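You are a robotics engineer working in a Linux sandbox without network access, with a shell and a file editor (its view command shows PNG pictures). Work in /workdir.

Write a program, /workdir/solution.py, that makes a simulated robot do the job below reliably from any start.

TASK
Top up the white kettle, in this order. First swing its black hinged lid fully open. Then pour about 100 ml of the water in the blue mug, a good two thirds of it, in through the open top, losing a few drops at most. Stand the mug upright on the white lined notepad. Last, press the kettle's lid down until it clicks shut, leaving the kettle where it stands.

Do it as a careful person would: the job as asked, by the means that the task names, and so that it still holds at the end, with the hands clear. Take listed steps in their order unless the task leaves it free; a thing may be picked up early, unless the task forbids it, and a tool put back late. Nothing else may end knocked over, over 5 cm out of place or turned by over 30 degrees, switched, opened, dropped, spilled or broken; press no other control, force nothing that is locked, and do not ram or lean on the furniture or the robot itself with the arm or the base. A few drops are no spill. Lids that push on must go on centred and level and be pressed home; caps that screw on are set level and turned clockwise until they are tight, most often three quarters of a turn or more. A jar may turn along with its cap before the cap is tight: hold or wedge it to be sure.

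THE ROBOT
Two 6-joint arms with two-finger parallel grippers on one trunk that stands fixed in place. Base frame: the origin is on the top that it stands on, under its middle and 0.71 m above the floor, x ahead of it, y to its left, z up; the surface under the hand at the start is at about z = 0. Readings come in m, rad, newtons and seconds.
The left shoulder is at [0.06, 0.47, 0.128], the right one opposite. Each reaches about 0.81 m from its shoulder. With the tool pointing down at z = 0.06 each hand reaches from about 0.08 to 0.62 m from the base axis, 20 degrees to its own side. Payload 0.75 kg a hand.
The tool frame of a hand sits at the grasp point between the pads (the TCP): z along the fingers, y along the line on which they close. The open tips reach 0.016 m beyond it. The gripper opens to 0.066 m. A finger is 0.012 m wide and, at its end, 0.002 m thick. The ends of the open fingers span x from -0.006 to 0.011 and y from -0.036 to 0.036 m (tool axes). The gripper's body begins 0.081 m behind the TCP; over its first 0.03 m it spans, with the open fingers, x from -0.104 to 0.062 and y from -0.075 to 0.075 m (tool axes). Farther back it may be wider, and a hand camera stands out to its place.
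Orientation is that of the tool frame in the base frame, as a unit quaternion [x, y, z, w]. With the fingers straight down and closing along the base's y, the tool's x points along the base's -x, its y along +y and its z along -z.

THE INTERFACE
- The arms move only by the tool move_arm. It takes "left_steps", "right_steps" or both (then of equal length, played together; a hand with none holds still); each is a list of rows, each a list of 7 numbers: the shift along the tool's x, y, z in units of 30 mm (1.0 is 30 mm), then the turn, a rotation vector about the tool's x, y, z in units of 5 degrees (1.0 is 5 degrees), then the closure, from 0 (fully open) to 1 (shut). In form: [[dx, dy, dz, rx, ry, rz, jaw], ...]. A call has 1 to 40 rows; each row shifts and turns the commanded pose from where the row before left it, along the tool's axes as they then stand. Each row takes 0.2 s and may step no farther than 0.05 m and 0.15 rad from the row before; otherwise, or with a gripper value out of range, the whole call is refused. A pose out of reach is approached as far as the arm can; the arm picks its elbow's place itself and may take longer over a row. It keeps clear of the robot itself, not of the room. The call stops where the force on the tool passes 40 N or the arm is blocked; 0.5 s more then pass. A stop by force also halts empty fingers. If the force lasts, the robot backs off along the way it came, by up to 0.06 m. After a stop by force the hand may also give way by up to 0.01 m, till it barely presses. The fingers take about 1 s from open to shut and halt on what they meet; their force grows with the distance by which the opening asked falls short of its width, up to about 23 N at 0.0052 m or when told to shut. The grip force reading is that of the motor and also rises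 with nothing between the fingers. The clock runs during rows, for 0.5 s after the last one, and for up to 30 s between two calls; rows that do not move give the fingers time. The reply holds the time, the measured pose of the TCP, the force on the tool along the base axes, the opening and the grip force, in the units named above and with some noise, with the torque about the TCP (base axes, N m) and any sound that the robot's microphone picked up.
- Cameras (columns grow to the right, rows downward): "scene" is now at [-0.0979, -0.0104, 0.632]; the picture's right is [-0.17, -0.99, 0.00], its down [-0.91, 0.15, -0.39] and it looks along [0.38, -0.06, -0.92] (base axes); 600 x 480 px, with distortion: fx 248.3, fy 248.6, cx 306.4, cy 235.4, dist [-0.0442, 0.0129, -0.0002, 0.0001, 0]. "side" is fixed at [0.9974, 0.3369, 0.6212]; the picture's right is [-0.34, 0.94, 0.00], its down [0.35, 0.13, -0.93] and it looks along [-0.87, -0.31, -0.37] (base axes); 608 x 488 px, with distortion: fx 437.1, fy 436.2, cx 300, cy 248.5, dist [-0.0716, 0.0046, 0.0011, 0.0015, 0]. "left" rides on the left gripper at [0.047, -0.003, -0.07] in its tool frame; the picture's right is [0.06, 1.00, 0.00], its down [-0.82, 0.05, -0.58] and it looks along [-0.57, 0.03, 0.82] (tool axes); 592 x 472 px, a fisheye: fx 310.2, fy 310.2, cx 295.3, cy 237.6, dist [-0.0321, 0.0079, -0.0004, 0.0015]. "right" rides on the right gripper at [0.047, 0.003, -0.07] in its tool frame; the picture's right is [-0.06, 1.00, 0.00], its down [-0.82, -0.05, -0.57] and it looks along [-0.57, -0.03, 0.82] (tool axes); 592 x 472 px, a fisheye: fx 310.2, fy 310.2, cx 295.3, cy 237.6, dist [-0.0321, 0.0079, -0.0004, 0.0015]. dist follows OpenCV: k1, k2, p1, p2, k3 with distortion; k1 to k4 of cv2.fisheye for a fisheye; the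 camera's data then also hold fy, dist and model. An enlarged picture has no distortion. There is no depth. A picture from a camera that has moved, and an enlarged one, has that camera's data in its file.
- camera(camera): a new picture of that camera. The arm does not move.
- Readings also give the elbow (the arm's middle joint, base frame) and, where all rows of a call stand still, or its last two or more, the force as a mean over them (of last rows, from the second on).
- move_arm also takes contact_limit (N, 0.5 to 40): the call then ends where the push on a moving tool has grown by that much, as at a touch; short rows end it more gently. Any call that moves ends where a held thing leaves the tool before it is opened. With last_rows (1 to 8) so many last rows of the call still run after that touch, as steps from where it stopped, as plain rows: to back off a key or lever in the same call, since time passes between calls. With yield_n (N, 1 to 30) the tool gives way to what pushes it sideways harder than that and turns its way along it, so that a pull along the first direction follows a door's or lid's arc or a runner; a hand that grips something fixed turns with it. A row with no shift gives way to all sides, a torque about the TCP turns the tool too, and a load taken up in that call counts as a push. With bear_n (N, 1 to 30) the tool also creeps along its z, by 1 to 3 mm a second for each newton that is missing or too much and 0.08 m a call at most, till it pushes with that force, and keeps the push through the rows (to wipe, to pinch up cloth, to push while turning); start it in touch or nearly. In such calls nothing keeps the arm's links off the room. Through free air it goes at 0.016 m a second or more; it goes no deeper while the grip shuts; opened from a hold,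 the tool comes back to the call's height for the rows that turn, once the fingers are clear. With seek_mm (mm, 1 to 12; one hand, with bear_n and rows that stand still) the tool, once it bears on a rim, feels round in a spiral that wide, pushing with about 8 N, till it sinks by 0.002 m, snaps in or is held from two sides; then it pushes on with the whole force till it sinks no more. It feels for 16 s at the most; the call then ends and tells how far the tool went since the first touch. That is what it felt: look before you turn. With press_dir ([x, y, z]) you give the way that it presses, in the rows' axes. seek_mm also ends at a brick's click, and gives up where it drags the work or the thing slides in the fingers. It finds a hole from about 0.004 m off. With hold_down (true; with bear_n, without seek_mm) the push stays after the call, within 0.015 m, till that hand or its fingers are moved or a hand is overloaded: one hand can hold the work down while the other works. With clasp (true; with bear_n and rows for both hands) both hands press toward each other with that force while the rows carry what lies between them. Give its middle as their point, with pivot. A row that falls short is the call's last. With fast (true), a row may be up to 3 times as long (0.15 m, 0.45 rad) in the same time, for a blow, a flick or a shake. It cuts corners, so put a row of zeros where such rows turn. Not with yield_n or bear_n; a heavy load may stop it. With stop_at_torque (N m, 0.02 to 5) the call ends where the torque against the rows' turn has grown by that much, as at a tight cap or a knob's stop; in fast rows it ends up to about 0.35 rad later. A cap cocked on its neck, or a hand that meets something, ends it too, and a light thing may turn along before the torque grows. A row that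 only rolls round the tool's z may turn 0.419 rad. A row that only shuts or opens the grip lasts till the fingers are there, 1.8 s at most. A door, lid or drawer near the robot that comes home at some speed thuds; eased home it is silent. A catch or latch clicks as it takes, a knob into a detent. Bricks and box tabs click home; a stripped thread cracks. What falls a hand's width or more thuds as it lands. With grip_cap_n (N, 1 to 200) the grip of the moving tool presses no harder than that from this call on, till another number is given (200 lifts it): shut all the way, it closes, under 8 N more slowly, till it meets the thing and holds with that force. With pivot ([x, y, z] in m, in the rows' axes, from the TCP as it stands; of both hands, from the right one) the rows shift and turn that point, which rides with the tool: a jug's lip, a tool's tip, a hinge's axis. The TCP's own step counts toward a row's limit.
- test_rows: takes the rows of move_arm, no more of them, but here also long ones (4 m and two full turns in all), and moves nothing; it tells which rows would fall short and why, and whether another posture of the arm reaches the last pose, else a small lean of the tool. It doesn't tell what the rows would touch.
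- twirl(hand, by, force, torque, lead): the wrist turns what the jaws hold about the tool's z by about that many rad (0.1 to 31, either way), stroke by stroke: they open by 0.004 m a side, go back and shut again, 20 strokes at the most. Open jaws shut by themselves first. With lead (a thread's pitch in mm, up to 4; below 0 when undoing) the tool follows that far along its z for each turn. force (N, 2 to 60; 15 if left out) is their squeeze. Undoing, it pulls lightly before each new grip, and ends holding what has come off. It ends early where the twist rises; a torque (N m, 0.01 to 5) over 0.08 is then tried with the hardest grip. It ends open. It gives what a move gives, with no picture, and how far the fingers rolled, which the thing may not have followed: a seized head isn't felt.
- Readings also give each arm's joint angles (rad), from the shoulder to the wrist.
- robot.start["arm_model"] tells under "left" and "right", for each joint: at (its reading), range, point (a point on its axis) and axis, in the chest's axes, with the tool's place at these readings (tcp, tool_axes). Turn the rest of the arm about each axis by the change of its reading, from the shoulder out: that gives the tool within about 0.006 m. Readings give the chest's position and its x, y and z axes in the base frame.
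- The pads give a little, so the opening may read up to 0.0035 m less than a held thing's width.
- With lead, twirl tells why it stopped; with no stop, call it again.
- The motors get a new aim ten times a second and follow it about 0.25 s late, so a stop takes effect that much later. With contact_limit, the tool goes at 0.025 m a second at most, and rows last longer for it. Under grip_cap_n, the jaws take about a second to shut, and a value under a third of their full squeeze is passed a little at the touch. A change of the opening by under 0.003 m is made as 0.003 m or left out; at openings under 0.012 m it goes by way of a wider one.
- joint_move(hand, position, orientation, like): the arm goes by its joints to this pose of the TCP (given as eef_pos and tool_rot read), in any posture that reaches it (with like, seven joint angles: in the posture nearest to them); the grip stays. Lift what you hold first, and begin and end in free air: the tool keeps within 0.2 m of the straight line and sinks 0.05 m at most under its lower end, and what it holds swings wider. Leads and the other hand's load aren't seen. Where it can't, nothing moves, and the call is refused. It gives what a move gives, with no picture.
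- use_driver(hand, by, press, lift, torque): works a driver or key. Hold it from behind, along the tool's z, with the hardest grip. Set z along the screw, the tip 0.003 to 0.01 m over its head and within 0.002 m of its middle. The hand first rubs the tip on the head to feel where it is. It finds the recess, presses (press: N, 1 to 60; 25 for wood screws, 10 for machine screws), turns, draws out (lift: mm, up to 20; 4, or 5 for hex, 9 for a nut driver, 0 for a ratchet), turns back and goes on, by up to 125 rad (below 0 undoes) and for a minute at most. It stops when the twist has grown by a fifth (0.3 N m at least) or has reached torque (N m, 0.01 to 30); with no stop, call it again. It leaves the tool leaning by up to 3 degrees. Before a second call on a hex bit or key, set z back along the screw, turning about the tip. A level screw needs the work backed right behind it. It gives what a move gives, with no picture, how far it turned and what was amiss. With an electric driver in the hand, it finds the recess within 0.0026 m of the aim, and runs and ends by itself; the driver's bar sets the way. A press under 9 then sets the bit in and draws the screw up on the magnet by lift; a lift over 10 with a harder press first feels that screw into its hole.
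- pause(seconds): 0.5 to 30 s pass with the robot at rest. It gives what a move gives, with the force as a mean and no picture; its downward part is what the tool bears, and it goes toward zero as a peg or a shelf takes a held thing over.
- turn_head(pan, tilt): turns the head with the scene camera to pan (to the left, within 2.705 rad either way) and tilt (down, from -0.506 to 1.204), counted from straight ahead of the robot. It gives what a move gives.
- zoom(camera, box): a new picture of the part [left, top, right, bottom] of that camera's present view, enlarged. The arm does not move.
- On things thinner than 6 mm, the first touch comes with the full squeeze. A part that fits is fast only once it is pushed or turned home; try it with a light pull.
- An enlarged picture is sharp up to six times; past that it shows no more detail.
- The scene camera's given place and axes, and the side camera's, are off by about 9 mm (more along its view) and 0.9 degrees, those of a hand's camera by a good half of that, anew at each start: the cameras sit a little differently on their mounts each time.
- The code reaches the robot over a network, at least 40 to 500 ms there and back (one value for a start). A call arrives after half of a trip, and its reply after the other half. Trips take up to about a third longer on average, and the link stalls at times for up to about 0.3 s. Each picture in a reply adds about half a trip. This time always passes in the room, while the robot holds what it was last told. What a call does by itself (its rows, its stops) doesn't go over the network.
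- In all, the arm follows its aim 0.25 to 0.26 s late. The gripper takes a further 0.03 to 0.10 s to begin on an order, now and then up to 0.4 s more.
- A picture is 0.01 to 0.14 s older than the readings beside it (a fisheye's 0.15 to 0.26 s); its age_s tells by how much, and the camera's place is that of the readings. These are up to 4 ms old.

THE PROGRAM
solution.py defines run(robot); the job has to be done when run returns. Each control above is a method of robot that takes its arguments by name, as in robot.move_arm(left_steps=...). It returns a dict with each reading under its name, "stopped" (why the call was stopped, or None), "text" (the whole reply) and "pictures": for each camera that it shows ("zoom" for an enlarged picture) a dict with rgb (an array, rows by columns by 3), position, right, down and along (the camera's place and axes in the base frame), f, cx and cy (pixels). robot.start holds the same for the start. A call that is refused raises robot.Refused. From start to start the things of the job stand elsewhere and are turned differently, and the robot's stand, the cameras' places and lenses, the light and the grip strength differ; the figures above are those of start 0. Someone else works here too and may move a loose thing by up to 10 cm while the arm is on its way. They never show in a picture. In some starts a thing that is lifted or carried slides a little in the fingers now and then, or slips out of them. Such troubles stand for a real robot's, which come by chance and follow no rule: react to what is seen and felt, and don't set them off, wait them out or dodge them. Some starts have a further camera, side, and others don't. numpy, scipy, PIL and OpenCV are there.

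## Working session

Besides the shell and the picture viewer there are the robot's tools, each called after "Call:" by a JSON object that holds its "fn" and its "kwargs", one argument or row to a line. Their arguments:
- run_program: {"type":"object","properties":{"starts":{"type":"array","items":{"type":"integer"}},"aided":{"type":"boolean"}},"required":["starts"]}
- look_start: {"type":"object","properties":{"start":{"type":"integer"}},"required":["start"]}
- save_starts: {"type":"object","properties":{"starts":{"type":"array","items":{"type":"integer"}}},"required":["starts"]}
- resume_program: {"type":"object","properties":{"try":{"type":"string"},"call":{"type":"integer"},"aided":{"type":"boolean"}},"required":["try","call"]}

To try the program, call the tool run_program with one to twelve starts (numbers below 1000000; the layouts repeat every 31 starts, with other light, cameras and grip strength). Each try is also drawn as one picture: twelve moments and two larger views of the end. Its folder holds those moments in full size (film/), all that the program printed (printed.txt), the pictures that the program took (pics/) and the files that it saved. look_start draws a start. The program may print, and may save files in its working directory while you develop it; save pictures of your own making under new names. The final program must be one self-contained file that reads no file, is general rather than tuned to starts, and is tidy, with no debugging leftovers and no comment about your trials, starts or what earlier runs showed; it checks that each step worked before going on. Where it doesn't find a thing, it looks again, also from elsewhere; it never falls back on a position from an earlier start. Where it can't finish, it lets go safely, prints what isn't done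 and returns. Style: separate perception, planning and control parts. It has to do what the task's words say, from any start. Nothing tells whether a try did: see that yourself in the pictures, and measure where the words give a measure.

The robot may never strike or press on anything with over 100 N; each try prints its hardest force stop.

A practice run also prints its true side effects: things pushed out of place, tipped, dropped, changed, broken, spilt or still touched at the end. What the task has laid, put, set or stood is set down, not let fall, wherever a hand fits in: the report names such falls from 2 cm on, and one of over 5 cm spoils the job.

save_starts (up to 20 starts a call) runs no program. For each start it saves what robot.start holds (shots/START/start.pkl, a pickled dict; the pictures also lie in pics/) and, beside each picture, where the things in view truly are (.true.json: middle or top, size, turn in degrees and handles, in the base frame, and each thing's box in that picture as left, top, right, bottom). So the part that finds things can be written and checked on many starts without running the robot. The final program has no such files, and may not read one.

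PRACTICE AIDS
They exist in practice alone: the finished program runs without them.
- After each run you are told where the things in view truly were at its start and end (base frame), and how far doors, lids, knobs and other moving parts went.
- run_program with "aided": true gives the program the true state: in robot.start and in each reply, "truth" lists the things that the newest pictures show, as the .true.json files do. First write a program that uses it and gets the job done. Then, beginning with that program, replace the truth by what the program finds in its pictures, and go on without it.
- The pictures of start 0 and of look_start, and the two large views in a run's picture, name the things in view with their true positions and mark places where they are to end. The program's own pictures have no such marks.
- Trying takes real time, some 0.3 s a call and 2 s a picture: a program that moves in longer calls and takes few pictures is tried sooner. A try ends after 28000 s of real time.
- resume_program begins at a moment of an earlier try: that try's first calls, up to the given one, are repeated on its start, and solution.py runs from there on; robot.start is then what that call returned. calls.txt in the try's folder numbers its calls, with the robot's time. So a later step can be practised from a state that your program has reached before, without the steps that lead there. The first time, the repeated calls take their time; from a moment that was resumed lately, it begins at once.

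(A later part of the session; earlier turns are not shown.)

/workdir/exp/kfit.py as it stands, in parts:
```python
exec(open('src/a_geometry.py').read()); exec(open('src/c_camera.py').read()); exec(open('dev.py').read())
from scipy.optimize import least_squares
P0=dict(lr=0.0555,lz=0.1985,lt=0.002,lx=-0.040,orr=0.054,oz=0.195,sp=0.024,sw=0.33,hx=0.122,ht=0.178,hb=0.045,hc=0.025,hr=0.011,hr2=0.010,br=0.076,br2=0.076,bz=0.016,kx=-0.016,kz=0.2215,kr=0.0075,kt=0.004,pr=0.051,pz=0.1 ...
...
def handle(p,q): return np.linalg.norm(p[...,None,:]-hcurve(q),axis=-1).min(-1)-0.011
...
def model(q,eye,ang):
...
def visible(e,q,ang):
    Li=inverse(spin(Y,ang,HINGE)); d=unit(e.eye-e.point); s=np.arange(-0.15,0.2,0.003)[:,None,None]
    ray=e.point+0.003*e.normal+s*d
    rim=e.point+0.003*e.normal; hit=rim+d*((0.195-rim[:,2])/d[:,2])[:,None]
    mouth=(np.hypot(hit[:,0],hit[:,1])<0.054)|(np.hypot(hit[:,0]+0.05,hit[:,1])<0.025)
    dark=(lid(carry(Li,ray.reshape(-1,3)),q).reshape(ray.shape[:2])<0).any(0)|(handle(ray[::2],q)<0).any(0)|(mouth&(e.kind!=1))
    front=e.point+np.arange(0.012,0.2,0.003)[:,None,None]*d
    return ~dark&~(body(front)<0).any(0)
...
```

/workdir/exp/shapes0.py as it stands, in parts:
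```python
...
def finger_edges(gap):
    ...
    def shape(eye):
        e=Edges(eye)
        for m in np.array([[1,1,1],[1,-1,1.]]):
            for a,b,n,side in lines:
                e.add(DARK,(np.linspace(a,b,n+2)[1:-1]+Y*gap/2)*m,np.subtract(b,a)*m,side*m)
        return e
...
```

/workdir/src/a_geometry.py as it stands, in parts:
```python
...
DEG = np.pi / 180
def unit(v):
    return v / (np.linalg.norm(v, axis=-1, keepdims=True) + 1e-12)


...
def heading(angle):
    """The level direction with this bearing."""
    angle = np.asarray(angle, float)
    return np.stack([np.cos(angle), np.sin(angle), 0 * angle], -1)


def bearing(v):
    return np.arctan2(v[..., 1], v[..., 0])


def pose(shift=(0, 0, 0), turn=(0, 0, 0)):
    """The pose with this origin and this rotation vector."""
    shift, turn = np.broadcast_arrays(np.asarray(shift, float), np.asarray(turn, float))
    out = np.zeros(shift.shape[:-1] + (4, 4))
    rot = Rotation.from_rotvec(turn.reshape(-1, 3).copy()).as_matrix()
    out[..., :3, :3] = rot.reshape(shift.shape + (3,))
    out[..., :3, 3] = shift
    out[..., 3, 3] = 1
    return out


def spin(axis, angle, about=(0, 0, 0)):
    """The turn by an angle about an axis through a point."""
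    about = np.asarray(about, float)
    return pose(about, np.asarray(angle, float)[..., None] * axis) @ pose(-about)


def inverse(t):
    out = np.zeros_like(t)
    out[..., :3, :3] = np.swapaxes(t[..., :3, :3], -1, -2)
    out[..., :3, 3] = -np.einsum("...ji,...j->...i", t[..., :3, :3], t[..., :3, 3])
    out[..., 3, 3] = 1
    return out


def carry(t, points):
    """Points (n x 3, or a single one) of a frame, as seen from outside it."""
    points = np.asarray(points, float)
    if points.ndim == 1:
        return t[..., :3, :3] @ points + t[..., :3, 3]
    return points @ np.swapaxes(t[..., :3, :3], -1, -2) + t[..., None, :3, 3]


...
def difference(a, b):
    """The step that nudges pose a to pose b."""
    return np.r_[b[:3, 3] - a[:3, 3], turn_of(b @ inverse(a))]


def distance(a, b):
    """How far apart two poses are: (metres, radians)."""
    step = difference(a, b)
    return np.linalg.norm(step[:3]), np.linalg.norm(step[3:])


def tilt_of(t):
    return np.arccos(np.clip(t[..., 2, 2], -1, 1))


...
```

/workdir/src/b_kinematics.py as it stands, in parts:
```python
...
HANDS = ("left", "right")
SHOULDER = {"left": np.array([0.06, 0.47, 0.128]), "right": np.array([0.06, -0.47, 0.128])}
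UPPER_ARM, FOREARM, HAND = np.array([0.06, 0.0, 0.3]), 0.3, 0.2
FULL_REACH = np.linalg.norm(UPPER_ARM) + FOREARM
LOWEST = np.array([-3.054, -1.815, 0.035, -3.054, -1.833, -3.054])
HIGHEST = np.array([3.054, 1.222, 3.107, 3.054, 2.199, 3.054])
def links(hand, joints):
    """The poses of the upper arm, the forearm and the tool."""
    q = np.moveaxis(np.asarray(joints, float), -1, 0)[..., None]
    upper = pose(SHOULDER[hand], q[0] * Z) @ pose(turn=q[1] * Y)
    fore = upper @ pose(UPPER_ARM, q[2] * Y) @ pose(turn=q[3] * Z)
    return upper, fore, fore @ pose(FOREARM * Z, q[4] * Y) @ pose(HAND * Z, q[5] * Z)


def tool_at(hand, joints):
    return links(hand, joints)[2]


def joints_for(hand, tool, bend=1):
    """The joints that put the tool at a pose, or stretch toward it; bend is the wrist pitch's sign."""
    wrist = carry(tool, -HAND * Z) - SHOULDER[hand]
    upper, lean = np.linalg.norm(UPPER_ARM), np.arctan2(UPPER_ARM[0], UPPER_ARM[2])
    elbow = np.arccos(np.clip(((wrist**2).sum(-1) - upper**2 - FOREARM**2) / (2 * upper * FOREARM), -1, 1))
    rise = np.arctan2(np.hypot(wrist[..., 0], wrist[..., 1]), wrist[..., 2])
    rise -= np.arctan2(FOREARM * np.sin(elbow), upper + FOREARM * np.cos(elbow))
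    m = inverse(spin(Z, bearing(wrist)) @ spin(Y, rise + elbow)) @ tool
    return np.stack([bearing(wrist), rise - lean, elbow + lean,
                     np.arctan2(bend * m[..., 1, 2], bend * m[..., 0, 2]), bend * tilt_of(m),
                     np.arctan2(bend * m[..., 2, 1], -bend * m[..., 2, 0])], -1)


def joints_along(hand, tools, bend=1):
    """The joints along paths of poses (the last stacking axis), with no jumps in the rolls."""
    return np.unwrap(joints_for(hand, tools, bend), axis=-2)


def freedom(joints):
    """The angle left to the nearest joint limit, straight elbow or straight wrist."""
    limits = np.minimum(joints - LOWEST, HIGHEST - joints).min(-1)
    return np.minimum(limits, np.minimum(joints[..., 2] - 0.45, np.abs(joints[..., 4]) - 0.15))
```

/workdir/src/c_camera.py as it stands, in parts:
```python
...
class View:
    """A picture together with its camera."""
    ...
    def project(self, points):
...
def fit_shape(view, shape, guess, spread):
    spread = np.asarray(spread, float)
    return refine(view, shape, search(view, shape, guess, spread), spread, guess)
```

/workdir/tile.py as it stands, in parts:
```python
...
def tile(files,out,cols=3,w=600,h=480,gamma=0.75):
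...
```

View /workdir/view/t.png

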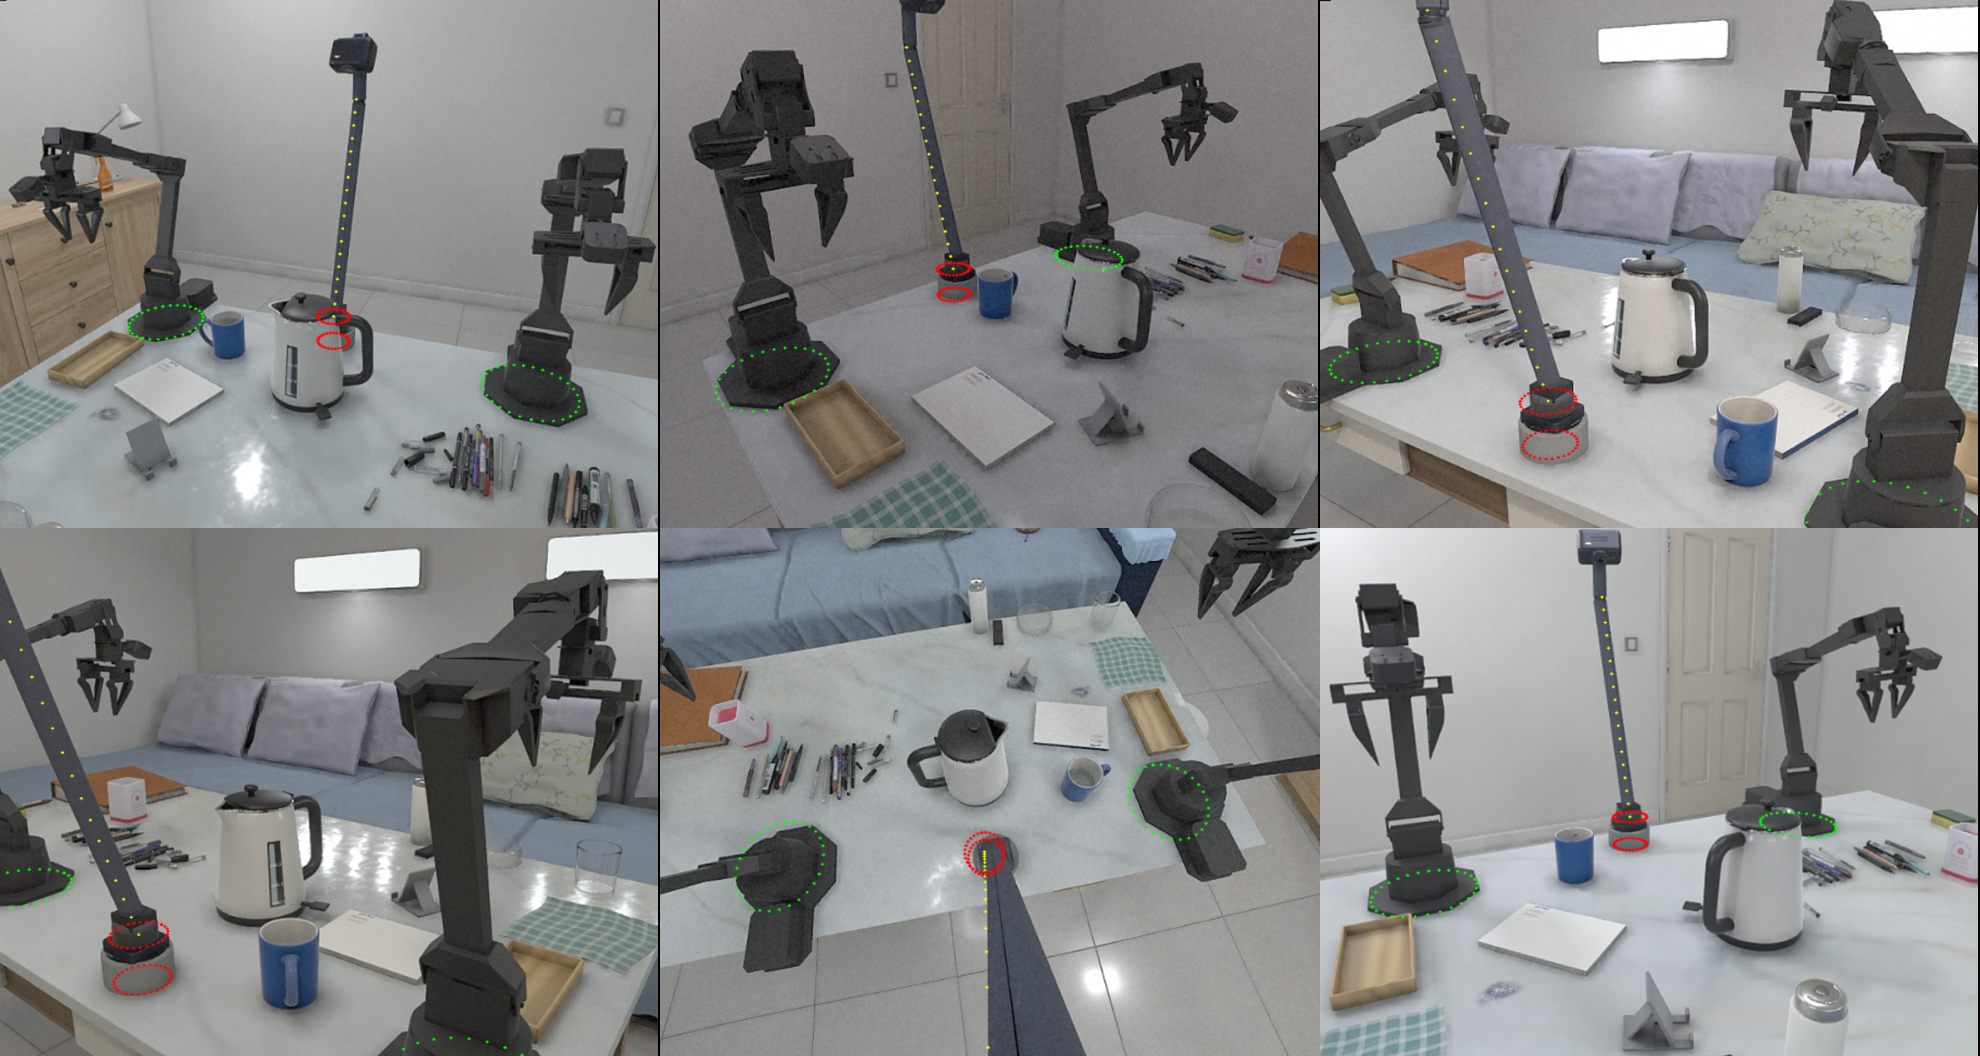

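```bash
cd /workdir && python3 - <<'E'
s=open('src/b_kinematics.py').read()
s=s.replace('def joints_for(hand, tool, bend=1):\n    """The joints that put the tool at a pose, or stretch toward it; bend is the wrist pitch\'s sign."""','def joints_for(hand, tool):\n    """The joints that put the tool at a pose, or stretch toward it."""')
s=s.replace("""                     np.arctan2(bend * m[..., 1, 2], bend * m[..., 0, 2]), bend * tilt_of(m),
                     np.arctan2(bend * m[..., 2, 1], -bend * m[..., 2, 0])], -1)""","""                     bearing(m[..., :3, 2]), tilt_of(m), np.arctan2(m[..., 2, 1], -m[..., 2, 0])], -1)""")
s=s.replace("def joints_along(hand, tools, bend=1):","def joints_along(hand, tools):").replace("joints_for(hand, tools, bend)","joints_for(hand, tools)")
s=s.replace("np.abs(joints[..., 4]) - 0.15","joints[..., 4] - 0.2").replace("FULL_REACH = np.linalg.norm(UPPER_ARM) + FOREARM\n","")
open('src/b_kinematics.py','w').write(s)
s=open('src/a_geometry.py').read()
s=s.replace('''    rot = Rotation.from_rotvec(turn.reshape(-1, 3).copy()).as_matrix()
    out[..., :3, :3] = rot.reshape(shift.shape + (3,))
''','''    rot = Rotation.from_rotvec(turn.reshape(-1, 3).copy()).as_matrix()
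    out[..., :3, :3] = rot.reshape(shift.shape + (3,))
''')
open('src/a_geometry.py','w').write(s)
E
cat > src/b_solids.py <<'E'
# =====================================================================================
# The things' shapes. Each frame stands on the table under the thing's axis, x toward its handle.
# =====================================================================================

MUG_HEIGHT, MUG_RADIUS = 0.095, 0.039
MUG_HANDLE = np.insert([(0.043, 0.0785), (0.050, 0.081), (0.057, 0.080), (0.064, 0.075), (0.069, 0.067),
                        (0.071, 0.058), (0.070, 0.049), (0.066, 0.040), (0.060, 0.032), (0.052, 0.025),
                        (0.044, 0.021)], 1, 0, axis=1)
KETTLE_HEIGHT = 0.196
HINGE, KNOB = np.array([0.0585, 0, 0.199]), np.array([-0.016, 0, 0.222])
LID_OPEN = 82 * DEG
PAD_SIZE = np.array([0.2, 0.14, 0.01])


def lid_at(angle):
    return spin(Y, angle, HINGE)


def corner(a, b):
    """The signed distance from a solid bounded by two faces at right angles, given theirs."""
    return np.hypot(np.maximum(a, 0), np.maximum(b, 0)) + np.minimum(np.maximum(a, b), 0)


def radius_of(p):
    return np.hypot(p[..., 0], p[..., 1])


def from_rod(p, a, b):
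    a, along = np.asarray(a, float), np.subtract(b, a)
    share = np.clip((p - a) @ along / (along @ along), 0, 1)
    return np.linalg.norm(p - a - share[..., None] * along, axis=-1)


def from_kettle_body(p):
    wall = radius_of(p) - np.interp(p[..., 2], [0.03, KETTLE_HEIGHT], [0.078, 0.058])
    spout = 0.5 * (-0.082 - p[..., 0]) + 0.8 * np.abs(p[..., 1]) + 0.35 * (KETTLE_HEIGHT - p[..., 2]) - 0.003
    return corner(np.minimum(wall, np.maximum(spout, np.maximum(p[..., 0], -0.082 - p[..., 0]))), p[..., 2] - KETTLE_HEIGHT)


def from_kettle_handle(p):
    loop = corner(np.abs(p[..., 0] - 0.05) - 0.045, np.abs(p[..., 2] - 0.11) - 0.043) - 0.028
    return np.where(p[..., 0] > 0.03, np.hypot(loop, p[..., 1]) - 0.012, np.linalg.norm(p - [0.06, 0, 0.11], axis=-1))


def from_lid(p):
    """The signed distance from the lid with its knob, in the frame that swings with it."""
    r, z = radius_of(p), p[..., 2]
    dome = 0.21 - 0.01 * np.minimum(r / 0.057, 1) ** 2
    plate = corner(np.maximum(r - 0.057, -0.041 - p[..., 0]), np.maximum(0.195 - z, z - dome))
    return np.minimum(plate, corner(radius_of(p - KNOB) - 0.0115, np.abs(z - 0.217) - 0.01))


def from_mug(p):
    body = corner(radius_of(p) - MUG_RADIUS, p[..., 2] - MUG_HEIGHT)
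    return np.minimum(body, from_rod(p, (0.05, 0, 0.04), (0.05, 0, 0.06)) - 0.028)


def from_robot(p):
    """The signed distance from the camera mast and the arms' pedestals."""
    mast = np.minimum(from_rod(p, (0, 0, 0.07), (-0.165, 0, 0.58)) - 0.024, corner(radius_of(p) - 0.05, p[..., 2] - 0.075))
    mirrored = np.stack([p[..., 0], np.abs(p[..., 1]), p[..., 2]], -1)
    return np.minimum(mast, corner(radius_of(mirrored - SHOULDER["left"]) - 0.08, p[..., 2] - 0.2))


def balls(points, radius):
    points = np.reshape(points, (-1, 3))
    return np.c_[points, np.full(len(points), radius)]


def carry_balls(t, spheres):
    points = carry(t, spheres[:, :3])
    return np.concatenate([points, np.broadcast_to(spheres[:, 3:], points.shape[:-1] + (1,))], -1)


def finger_balls(gap):
    return np.array([(x, side * (gap / 2 + y), z, r) for side in (1, -1) for x, y, z, r in [
        (0.005, 0.002, 0.011, 0.006), (0.003, 0.004, 0, 0.009), (0.002, 0.007, -0.015, 0.014),
        (0, 0.012, -0.035, 0.021), (0, 0.015, -0.06, 0.028)]])


GRIPPER_BALLS = np.r_[
    balls([(x, y, -0.096) for x in (-0.012, 0.012) for y in np.linspace(-0.064, 0.064, 6)], 0.018),
    [(0.05, 0, -0.085, 0.018), (0.035, 0, -0.105, 0.016), (-0.022, 0, -0.125, 0.03), (-0.06, 0, -0.125, 0.023),
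     (-0.1, 0, -0.116, 0.036), (0, 0, -0.16, 0.034), (0, 0, -0.2, 0.036)]]
FOREARM_BALLS = balls(np.linspace(0, 0.25, 6)[:, None] * Z, 0.04)
UPPER_ARM_BALLS = balls(np.linspace(0.2, 0.3, 2)[:, None] * Z, 0.04)
MUG_BALLS = np.r_[
    balls([0.033 * heading(np.arange(12) * 30 * DEG) + z * Z for z in np.linspace(0.005, 0.09, 5)], 0.006)]
MUG_HANDLE_BALLS = balls(MUG_HANDLE[1::2], 0.008)


def arm_balls(hand, joints, tool_balls):
    upper, fore, tool = links(hand, joints)
    return np.concatenate([carry_balls(upper, UPPER_ARM_BALLS), carry_balls(fore, FOREARM_BALLS),
                           carry_balls(tool, np.r_[GRIPPER_BALLS, tool_balls])], -2)
E
cat > src/e_room.py <<'E'
# =====================================================================================
# Planning: the room's obstacles, and routes between them
# =====================================================================================

CLUTTER_TOP = 0.075  # small things on the table are lower than this


class Room:
    """What an arm has to keep clear of. A thing that is None is left out."""

    def __init__(self, kettle=None, lid=None, mug=None, other=None, floor=CLUTTER_TOP):
        self.kettle, self.lid, self.mug, self.other, self.floor = kettle, lid, mug, other, floor

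    def without(self, *names):
        return Room(**{**vars(self), **dict.fromkeys(names)})

    def gaps(self, p):
        """The signed distances of points from the nearest obstacle."""
        found = [from_robot(p), corner(0.68 - p[..., 0], p[..., 2] - 0.24)]
        if self.floor is not None:
            found.append(p[..., 2] - self.floor)
        if self.kettle is not None:
            local = carry(inverse(self.kettle), p)
            found += [from_kettle_body(local), from_kettle_handle(local)]
            if self.lid is not None:
                found.append(from_lid(carry(inverse(lid_at(self.lid)), local)))
        if self.mug is not None:
            found.append(from_mug(carry(inverse(self.mug), p)))
        if self.other is not None:
            found += [from_rod(p, a, b) - radius for a, b, radius in self.other]
        return np.min(found, 0)

    def clearance(self, spheres):
        return (self.gaps(spheres[..., :3]) - spheres[..., 3]).min(-1)


def rods_of(hand, joints):
    """A coarse hull of an arm at rest."""
    upper, fore, tool = links(hand, joints)
    return [(fore[:3, 3], carry(tool, -HAND * Z), 0.05), (carry(tool, -0.14 * Z), carry(tool, -0.08 * Z), 0.125)]


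def between(waypoints, count):
    """Evenly spaced steps along each leg of paths (the last axis but one)."""
    share = np.linspace(0, 1, count + 1)[1:, None]
    legs = waypoints[..., :-1, None, :] + share * np.diff(waypoints, axis=-2)[..., None, :]
    return np.concatenate([waypoints[..., :1, :], legs.reshape(legs.shape[:-3] + (-1, legs.shape[-1]))], -2)


def plan_route(hand, start, goal, room, tool_balls, max_tilt=np.pi):
    """Joint waypoints from start to goal that keep well clear of the room, or None.

    Near its ends a route may be as tight as they are. max_tilt bounds the tool's angle from plumb."""
    rng = np.random.default_rng(0)
    ends = np.array([start, goal])
    tight = np.minimum(room.clearance(arm_balls(hand, ends, tool_balls)) - 0.004, 0.035)
    least_freedom = min(0.0, freedom(ends).min() - 0.02)
    max_tilt = max(max_tilt, np.pi - tilt_of(tool_at(hand, ends)).min() + 0.02)

    def passable(routes, count):
        joints = between(routes, count)
        tool = tool_at(hand, joints)
        away = np.linalg.norm(tool[..., None, :3, 3] - tool_at(hand, ends)[:, :3, 3], axis=-1)
        needed = np.minimum((tight + 0.2 * away).min(-1), 0.035)
        clear = room.clearance(arm_balls(hand, joints, tool_balls)) >= needed
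        return (clear & (freedom(joints) >= least_freedom) & (np.pi - tilt_of(tool) <= max_tilt)).all(-1)

    if passable(ends, 40):
        return ends
    for vias in (1, 2, 2, 3, 3, 3):
        share = np.sort(rng.uniform(-0.3, 1.3, (200, vias, 1)).clip(0, 1), 1)
        tools = tool_at(hand, start + share * (goal - start))
        shifts = rng.normal(size=(200, vias, 3)) * 0.07 + 0.06 * Z + 0.15 * (SHOULDER[hand] - tools[..., :3, 3]) * [1, 1, 0]
        routes = np.concatenate([np.tile(start, (200, 1, 1)), joints_for(hand, pose(shifts) @ tools), np.tile(goal, (200, 1, 1))], 1)
        routes = routes[passable(routes, 6)]
        lengths = np.linalg.norm(np.diff(routes, axis=1) * [1, 1, 1, 0.4, 0.4, 0.3], axis=-1).sum(1)
        for route in routes[np.argsort(lengths)[:20]]:
            if passable(route, 30):
                return route
    return None
E
cat > exp/lib3.py <<'E'
import pickle,json
LOG=[]
def fmt(d): return np.round(np.r_[d[:3]*1000,np.degrees(d[3:])],1)
np.set_printoptions(suppress=True,linewidth=200,precision=4)
def frame(p,z,y):
    z=unit(z); y=unit(y-z*(y@z)); T=np.eye(4); T[:3,:3]=np.stack([np.cross(y,z),y,z],1); T[:3,3]=p; return T
class Arm:
    def __init__(s,robot,h,st):
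        s.robot=robot;s.h=h;s.read(robot.start);s.aim=s.q;s.jaw=0.
        v=View(st['pictures'][h]); s.nominal=inverse(pose(st[h+'_eef_pos'],Rotation.from_quat(st[h+'_tool_rot']).as_rotvec()))@v.pose; v.pose=s.nominal
        F=fit_shape(v,finger_edges(0.066),np.eye(4),[0.004]*3+[0.006]*3); print('cal',fmt(difference(np.eye(4),F.pose)),F.share); s.mount=inverse(F.pose)@s.nominal
    def read(s,r): s.r=r; s.tool=pose(r[s.h+'_eef_pos'],Rotation.from_quat(r[s.h+'_tool_rot']).as_rotvec()); s.q=joints_for(s.h,s.tool)
    def go(s,way,step=0.03,turn=0.12,jaw=None,tag='',**kw):
        if jaw is not None: s.jaw=jaw
        q=between(np.r_[[s.aim],np.reshape(way,(-1,6))],20); T=tool_at(s.h,q); D=inverse(T[:-1])@T[1:]
        c=np.r_[0,np.cumsum(np.maximum(np.linalg.norm(D[:,:3,3],axis=1)/step,Rotation.from_matrix(D[:,:3,:3]).magnitude()/turn)+1e-9)]
        n=max(1,int(np.ceil(c[-1]))); u=np.linspace(0,c[-1],n+1); q=np.stack([np.interp(u,c,k) for k in q.T],1); T=tool_at(s.h,q); D=inverse(T[:-1])@T[1:]
        rows=np.c_[D[:,:3,3]/0.03,Rotation.from_matrix(D[:,:3,:3]).as_rotvec()/(5*DEG),np.full(n,s.jaw)].tolist()
        for i in range(0,n,40):
            q0=s.q; s.read(s.robot.move_arm(**{s.h+'_steps':rows[i:i+40]},**kw)); s.aim=q[min(i+40,n)]
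            LOG.append(('move',dict(h=s.h,aims=q[i:i+41],q0=q0,q=s.q,tag=tag,F=s.r[s.h+'_contact_force'],gap=s.r[s.h+'_finger_gap'])))
            if s.r['stopped']: print('STOP',s.r['stopped']); s.aim=s.q; break
    def rel(s,T,**kw): s.go(s.aim+joints_for(s.h,T)-s.q,**kw)
    def settle(s,T,n=3):
        for i in range(n):
            if distance(s.tool,T)[0]<0.0012: break
            s.rel(T,tag='settle')
    def route(s,T,room,tb,tilt=np.pi,**kw):
        w=plan_route(s.h,s.q,joints_for(s.h,T),room,tb,tilt)
        if w is None: print('no route'); return False
        s.go(w[1:],**kw); return True
    def grip(s,jaw,**kw): s.go(s.aim,jaw=jaw,**kw); s.go(s.aim,**kw)
    def look(s,box=None):
        r=s.robot.camera(camera=s.h) if box is None else s.robot.zoom(camera=s.h,box=box)
        p=r['pictures'][s.h if box is None else 'zoom']
        v=View(p); v.tool=v.pose@inverse(s.nominal); v.pose=v.tool@s.mount; v.truth={t['name']:t for t in r['truth']}
        LOG.append(('look',dict(h=s.h,pic=p,truth=v.truth,pose=v.pose,tool=v.tool,q=s.q))); return v
def zoom(robot,st,cam,p,size):
    v=View(st['pictures'][cam]); u=v.project(p); h=0.5*size*v.focal[0]/((p-v.eye)@v.pose[:3,2])
    r=robot.zoom(camera=cam,box=[float(max(0,u[0]-1.25*h)),float(max(0,u[1]-h)),float(min(v.size[0],u[0]+1.25*h)),float(min(v.size[1],u[1]+h))])
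    v=View(r['pictures']['zoom']); v.truth={t['name']:t for t in r['truth']}; LOG.append((cam,dict(pic=r['pictures']['zoom'],truth=v.truth))); return v
def mug_truth(t):
    a=np.radians(t['yaw']); c=np.array(t['centre'])-0.019*heading(a); return pose([c[0],c[1],0],Z*a)
def kettle_truth(T):
    L=T['kettle lid']; a=np.arctan2(*(np.array(T['kettle']['handles'][0])-L['handles'][0])[1::-1]); 
    c=(np.array(L['centre'])+np.array(L['pivot'])-0.0585*heading(a)+np.array(T['kettle']['centre'])-0.028*heading(a))/3
    return pose([c[0],c[1],0],Z*a)
def rim(phi,flip,depth=0.033):
    r=heading(phi); tip=r*0.0365+Z*(0.095-depth)
    return frame(tip,-Z,r*flip)@pose([-0.005,0,-0.016])
def run(robot):
    try: main(robot)
    finally: pickle.dump(LOG,open('log.pkl','wb'))
E
cat > exp/e6.py <<'E'
def look_pose(a,target,az,el,dist,room):
    eye=target+dist*(heading(az)*np.cos(el)+Z*np.sin(el)); best=None
    for roll in np.arange(0,360,20)*DEG:
        C=frame(eye,target-eye,np.cross(Z,heading(az)))@spin(Z,roll)@spin(X,-12*DEG); T=C@inverse(a.mount); q=joints_for(a.h,T)
        sc=min(freedom(q)*0.2,room.clearance(arm_balls(a.h,q,finger_balls(0.066)))-0.02)
        if sc>0 and (best is None or sc>best[0]): best=(sc,T)
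    return best and best[1]
def main(robot):
    st=robot.start; rng=np.random.default_rng(1)
    T={t['name']:t for t in st['truth']}; K=kettle_truth(T); M=mug_truth(T['mug']); yaw=bearing(K[:3,0])
    A={h:Arm(robot,h,st) for h in HANDS}; a=A['left']; fb=finger_balls(0.066); home=a.tool
    room=Room(K,0,M,rods_of('right',A['right'].q))
    zoom(robot,st,'scene',carry(K,Z*0.13),0.3); zoom(robot,st,'side',carry(K,Z*0.13),0.3)
    def survey(views):
        for az,el in views:
            P=look_pose(a,carry(K,[0.02,0,0.17]),yaw+az*DEG,el*DEG,0.27,room)
            if P is not None and a.route(P,room,fb): a.look([130,10,460,275]); print('looked',az,el)
    survey([(0,85),(0,45),(0,10),(-45,20),(-80,8),(-70,50),(70,8),(50,40)])
    knob=carry(K,KNOB); ax=K[:3,1]
    T0=spin(ax,20*DEG,knob)@frame(knob+Z*0.007,-Z,-ax)
    a.route(T0@pose([0,0,-0.09]),room,fb); v=a.look()
    exec(open('/workdir/exp/kfit.py').read().split("if __name__")[0].split('\n',1)[1],globals())
    def sh(eye):
        e=model(P0,eye,0); k=visible(e,P0,0)&(e.kind!=1); e.point,e.tangent,e.normal,e.channel=e.point[k],e.tangent[k],e.normal[k],e.channel[k]; return e
    F=fit_shape(v,sh,K,[0.012]*3+[0.04]*3); print('fit',fmt(difference(K,F.pose)),F.share); K1=F.pose
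    knob=carry(K1,KNOB); ax=K1[:3,1]; T0=spin(ax,20*DEG,knob)@frame(knob+Z*0.007,-K1[:3,2],-ax); piv=carry(K1,HINGE)
    def at(t): k=carry(spin(ax,t*DEG,piv),knob); return pose(k-knob)@spin(ax,0.4*t*DEG,knob)@T0
    a.rel(T0@pose([0,0,-0.03]),jaw=0.4); a.rel(T0,step=0.01); a.settle(T0); a.look(); a.grip(1,grip_cap_n=12); print('gap',a.r['left_finger_gap'])
    for t in np.linspace(0,82,11)[1:]: a.rel(at(t),step=0.004,turn=0.03,tag='swing'); print(t,fmt(difference(at(t),a.tool)),a.r['left_contact_force'])
    a.grip(0.4); a.look(); a.rel(a.tool@pose([0,0,-0.08]),step=0.015); a.go(a.aim,jaw=0); a.look(); room.lid=LID_OPEN
    survey([(0,45),(0,10),(-45,20),(-80,8),(-70,50),(-90,85),(70,8),(50,40)])
    a.route(home,room,fb); zoom(robot,st,'scene',carry(K,Z*0.15),0.33); zoom(robot,st,'side',carry(K,Z*0.15),0.33)
    a=A['right']; room.other=rods_of('left',A['left'].q)
    G=max([rim(p*DEG,f) for p in range(60,301,30) for f in(1,-1)],key=lambda G:min(room.without('mug','floor').clearance(arm_balls('right',joints_for('right',M@G),fb)),0.04)-0.01*abs(joints_for('right',M@G)[5]))
    back=pose([0,0,-0.07]); a.route(M@G@back,room,fb,jaw=0.4)
    for b in (back,pose([0,0,-0.035])):
        v=a.look(); F=fit_shape(v,mug_edges,M,[0.012]*3+[0.06,0.06,0.03]); print('   fit',fmt(difference(M,F.pose)),round(F.share,2),F.count); M=F.pose
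        a.rel(M@G@pose([0,0,-0.035]) if b is back else M@G,step=0.01)
    a.settle(M@G); a.grip(1,grip_cap_n=200); a.look(); a.rel(pose(Z*0.12)@a.tool,step=0.01); a.look()
    room.mug=None; tb=np.r_[finger_balls(0.004),carry_balls(inverse(G),np.r_[MUG_BALLS,MUG_HANDLE_BALLS])]; n=0; LOG.append(('grasp',G))
    while n<26:
        P=pose(rng.uniform([0.08,-0.35,0.15],[0.45,0.0,0.3]))@spin(heading(rng.uniform(0,7)),rng.choice([0,0.3,0.6]))@spin(Z,rng.uniform(0,7))@G; q=joints_for('right',P)
        if freedom(q)<0.05 or abs(q[5]-a.q[5])>1.8 or room.clearance(arm_balls('right',q,tb))<0.04: continue
        if a.route(P,room,tb,36*DEG,step=0.02,turn=0.08,tag='carry'):
            n+=1; v=a.look()
E
cat src/a_geometry.py src/b_kinematics.py src/b_solids.py src/c_camera.py src/e_room.py exp/shapes0.py exp/lib3.py exp/e6.py > solution.py; python3 -c "
exec(open('solution.py').read())
import time
t=time.time(); r=Room(pose([0.3,0,0]),1.4,pose([0.1,-0.2,0]),None); a=joints_for('right',pose([0.3,-0.47,0.32],Y*np.pi)); b=joints_for('right',pose([0.3,0.03,0.35],Y*np.pi)@spin(X,-0.5)); print(freedom(b),plan_route('right',a,b,r,finger_balls(0.066)),time.time()-t)"
```

```text
-0.2526044401501193 [[ 0.     -0.3494  1.6169  0.      1.874   0.    ]
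 [ 0.7627  0.3848  0.51    0.2817  1.8828  0.9044]
 [ 1.0349  0.6714  0.1974  0.2557  1.8255  1.1561]] 0.05818629264831543
```

Call:
{"fn": "run_program", "kwargs": {
  "starts": [0,7],
  "aided": true
}}

```text
start 0: the program ran to its end; ended at 281 s after 129 calls; force stops 0; side effects: mug is still touched; picture: runs/013_start0/film.png
truly, at the start (base frame, m): kettle lid middle [0.209, 0.013, 0.199], turned to -0.0 degrees (shut 0.0, open 82.0); mug middle [0.137, -0.245, 0.048], turned -81.0 degrees; kettle middle [0.206, 0.041, 0.098], turned 97.0 degrees; scribble pad middle [0.319, -0.271, 0.005], turned 72.0 degrees; wooden pen tray middle [0.285, -0.5, 0.012], turned 0.0 degrees; frosted gel pen middle [0.3, 0.431, 0.004], turned -97.0 degrees; grey twin-tip pen middle [0.337, 0.506, 0.004], turned -100.0 degrees; black sign pen middle [0.357, 0.489, 0.005], turned -99.0 degrees; broad pen nib middle [0.276, 0.516, 0.004], turned to 0.0 degrees (shut 0.0, open 2.0); long double marker cap middle [0.302, 0.533, 0.006], turned 81.0 degrees; peach gel pen middle [0.346, 0.515, 0.005], turned -99.0 degrees; thick black marker middle [0.332, 0.553, 0.008], turned -97.0 degrees; white gel pen middle [0.286, 0.406, 0.004], turned -90.0 degrees; grey twin marker middle [0.324, 0.376, 0.011], turned -88.0 degrees; black double marker middle [0.367, 0.522, 0.005], turned -99.0 degrees; white gel pen cap middle [0.34, 0.406, 0.004], turned -90.0 degrees
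truly, at the end (base frame, m): kettle lid middle [0.195, 0.067, 0.256], turned to 82.0 degrees (shut 0.0, open 82.0); mug middle [0.1, -0.299, 0.31], turned 123.0 degrees; kettle middle [0.198, 0.046, 0.098], turned 99.0 degrees; scribble pad middle [0.319, -0.271, 0.005], turned 72.0 degrees; frosted gel pen middle [0.3, 0.431, 0.004], turned -97.0 degrees; grey twin-tip pen middle [0.337, 0.506, 0.004], turned -100.0 degrees; black sign pen middle [0.357, 0.489, 0.005], turned -99.0 degrees; long double marker cap middle [0.302, 0.533, 0.006], turned 81.0 degrees; peach gel pen middle [0.346, 0.515, 0.005], turned -99.0 degrees; thick black marker middle [0.332, 0.553, 0.008], turned -97.0 degrees; white gel pen middle [0.286, 0.406, 0.004], turned -90.0 degrees; grey twin marker middle [0.324, 0.376, 0.011], turned -88.0 degrees; black double marker middle [0.367, 0.522, 0.005], turned -99.0 degrees; white gel pen cap middle [0.34, 0.406, 0.004], turned -90.0 degrees; black charcoal pencil middle [0.308, 0.391, 0.004], turned -88.0 degrees; short grey twin marker cap middle [0.26, 0.374, 0.011], turned 92.0 degrees
truly, parts that move: kettle lid turns from 0 (shut) to 82 (open) degrees: -0 at the start, -0 to 82 on the way, 82 at the end; broad pen nib turns from 0 (shut) to 2 (open) degrees: 0 at the start, 0 to 0 on the way, 0 at the end; kettle switch turns from 0 (shut) to 14 (open) degrees: -0 at the start, -0 to -0 on the way, 0 at the end; right table drawer slides from 0 (shut) to 280 (open) mm: 0 at the start, 0 to 0 on the way, 0 at the end
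cal [ 5.9  0.3 -5.9  0.2 -0.1 -0.2] 0.9852941176470589
cal [-3.5  6.8 -2.5 -0.1  0.  -0. ] 0.8970588235294118
looked 0 85
looked 0 45
looked 0 10
looked -45 20
looked -80 8
looked -70 50
looked 70 8
looked 50 40
fit [-10.7   3.2   0.   -0.6   1.2   0. ] 0.972972972972973
gap 0.0232
8.2 [ 1.8 -4.7 -9.1  1.1 -0.1 -0. ] [8.8, -19.1, 7.1]
16.4 [-1.9 -0.1 -1.5 -0.1  0.5  0. ] [8.9, -18.3, 6.8]
24.599999999999998 [-0.8  0.2  1.7  0.1  0.1  0. ] [7.9, -16.7, 7.7]
32.8 [ 0.8  0.8  2.6 -0.3 -0.2  0.1] [6.9, -15.8, 8.6]
41.0 [-0.2  0.1  1.2 -0.3 -0.2  0.1] [7.8, -15.2, 8.2]
49.199999999999996 [ 0.2  0.4  1.6 -0.2 -0.   0.1] [8.0, -13.4, 9.3]
57.39999999999999 [-0.1 -0.5  0.8 -0.1 -0.3  0.2] [7.5, -13.8, 9.3]
65.6 [ 1.1  0.8  1.4 -0.1  0.1  0.1] [7.8, -11.2, 9.1]
73.8 [ 0.   0.6  1.5 -0.5 -0.2 -0. ] [7.8, -10.8, 10.9]
82.0 [ 0.4  0.5  1.  -0.   0.   0.2] [7.3, -8.1, 9.6]
looked 0 45
looked 0 10
looked -45 20
looked -80 8
looked -70 50
looked -90 85
looked 70 8
looked 50 40
   fit [ 6.  -0.   3.2 -0.2 -1.5  0.8] 0.7 93
   fit [-0.6 -0.2 -0.5 -0.3 -0.   2.7] 0.67 88

start 7: the program ran to its end; ended at 245 s after 119 calls; force stops 0; side effects: mug is still touched; picture: runs/013_start7/film.png
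truly, at the start (base frame, m): kettle lid middle [0.277, 0.0, 0.199], turned to -0.0 degrees (shut 0.0, open 82.0); mug middle [0.032, -0.201, 0.048], turned 47.0 degrees; kettle middle [0.286, 0.027, 0.098], turned 72.0 degrees; scribble pad middle [0.273, -0.331, 0.005], turned 158.0 degrees; thick black marker middle [0.332, 0.503, 0.008], turned -97.0 degrees; long double marker cap middle [0.302, 0.483, 0.006], turned 81.0 degrees; broad pen nib middle [0.276, 0.466, 0.004], turned to 0.0 degrees (shut 0.0, open 2.0); grey twin-tip pen middle [0.337, 0.456, 0.004], turned -100.0 degrees; peach gel pen middle [0.346, 0.465, 0.005], turned -99.0 degrees; black sign pen middle [0.357, 0.439, 0.005], turned -99.0 degrees; black double marker middle [0.367, 0.472, 0.005], turned -99.0 degrees; black brush pen middle [0.373, 0.484, 0.005], turned -98.0 degrees; olive gel pen middle [0.333, 0.529, 0.004], turned -94.0 degrees; wooden pen tray middle [0.285, -0.55, 0.012], turned 0.0 degrees; frosted gel pen middle [0.3, 0.381, 0.004], turned -97.0 degrees; grey rollerball pen middle [0.334, 0.565, 0.005], turned -92.0 degrees
truly, at the end (base frame, m): kettle lid middle [0.303, 0.052, 0.256], turned to 82.0 degrees (shut 0.0, open 82.0); mug middle [0.298, -0.168, 0.225], turned -19.0 degrees; kettle middle [0.295, 0.032, 0.098], turned 66.0 degrees; scribble pad middle [0.273, -0.331, 0.005], turned 158.0 degrees; kettle switch middle [0.393, 0.015, 0.022], turned to 0.0 degrees (shut 0.0, open 14.0); long double marker cap middle [0.302, 0.483, 0.006], turned 81.0 degrees; thick black marker middle [0.332, 0.503, 0.008], turned -97.0 degrees; grey twin-tip pen middle [0.337, 0.456, 0.004], turned -100.0 degrees; peach gel pen middle [0.346, 0.465, 0.005], turned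 -99.0 degrees; black sign pen middle [0.357, 0.439, 0.005], turned -99.0 degrees; black double marker middle [0.367, 0.472, 0.005], turned -99.0 degrees; black brush pen middle [0.373, 0.484, 0.005], turned -98.0 degrees; olive gel pen middle [0.333, 0.529, 0.004], turned -94.0 degrees; frosted gel pen middle [0.3, 0.381, 0.004], turned -97.0 degrees; grey rollerball pen middle [0.334, 0.565, 0.005], turned -92.0 degrees; aqua click pen middle [0.399, 0.506, 0.005], turned -104.0 degrees
truly, parts that move: kettle lid turns from 0 (shut) to 82 (open) degrees: -0 at the start, -0 to 82 on the way, 82 at the end; broad pen nib turns from 0 (shut) to 2 (open) degrees: 0 at the start, 0 to 0 on the way, 0 at the end; kettle switch turns from 0 (shut) to 14 (open) degrees: -0 at the start, -0 to -0 on the way, 0 at the end; right table drawer slides from 0 (shut) to 280 (open) mm: 0 at the start, 0 to 0 on the way, 0 at the end
cal [-1.3 -1.5 16.1  0.1  0.  -0.2] 1.0
cal [ 2.7 -0.9  5.7 -0.1  0.1  0.1] 0.9558823529411765
looked 0 85
looked 0 45
looked 0 10
looked -45 20
looked 70 8
looked 50 40
fit [ 7.4 -1.8 -0.9  0.1 -0.7 -0. ] 1.0
gap 0.0232
8.2 [-3.9 -1.7 -1.   0.4  0.5 -0.4] [7.4, -18.4, 7.9]
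16.4 [-2.3 -0.8  2.1 -0.2 -0.1 -0.1] [6.4, -18.7, 7.6]
24.599999999999998 [-0.6  0.1  1.5 -0.3 -0.1 -0.1] [7.3, -18.2, 8.2]
32.8 [ 0.   0.3  0.5 -0.1 -0.3  0. ] [6.6, -16.2, 7.8]
41.0 [ 1.   1.   0.1 -0.1  0.   0.2] [7.6, -15.3, 7.3]
49.199999999999996 [ 0.6 -0.1 -0.2  0.2 -0.2 -0.1] [7.3, -13.4, 6.3]
57.39999999999999 [ 0.9  0.6 -0.9  0.2 -0.1  0.1] [7.5, -13.1, 4.7]
65.6 [ 0.6  0.8 -1.8  0.2  0.   0. ] [8.9, -12.1, 4.5]
73.8 [ 1.2 -0.3 -2.6  0.3 -0.3 -0.1] [10.4, -11.9, 1.1]
82.0 [ 4.3  1.4 -3.5  0.6  0.3  0.5] [10.9, -11.3, -2.4]
looked 0 45
looked 0 10
looked -45 20
looked -90 85
looked 70 8
looked 50 40
   fit [  9.9 -37.1   1.7  -5.5   1.5   0. ] 0.84 96
   fit [ 1.   3.5 -0.6  0.   0.2 -0. ] 0.82 94
```

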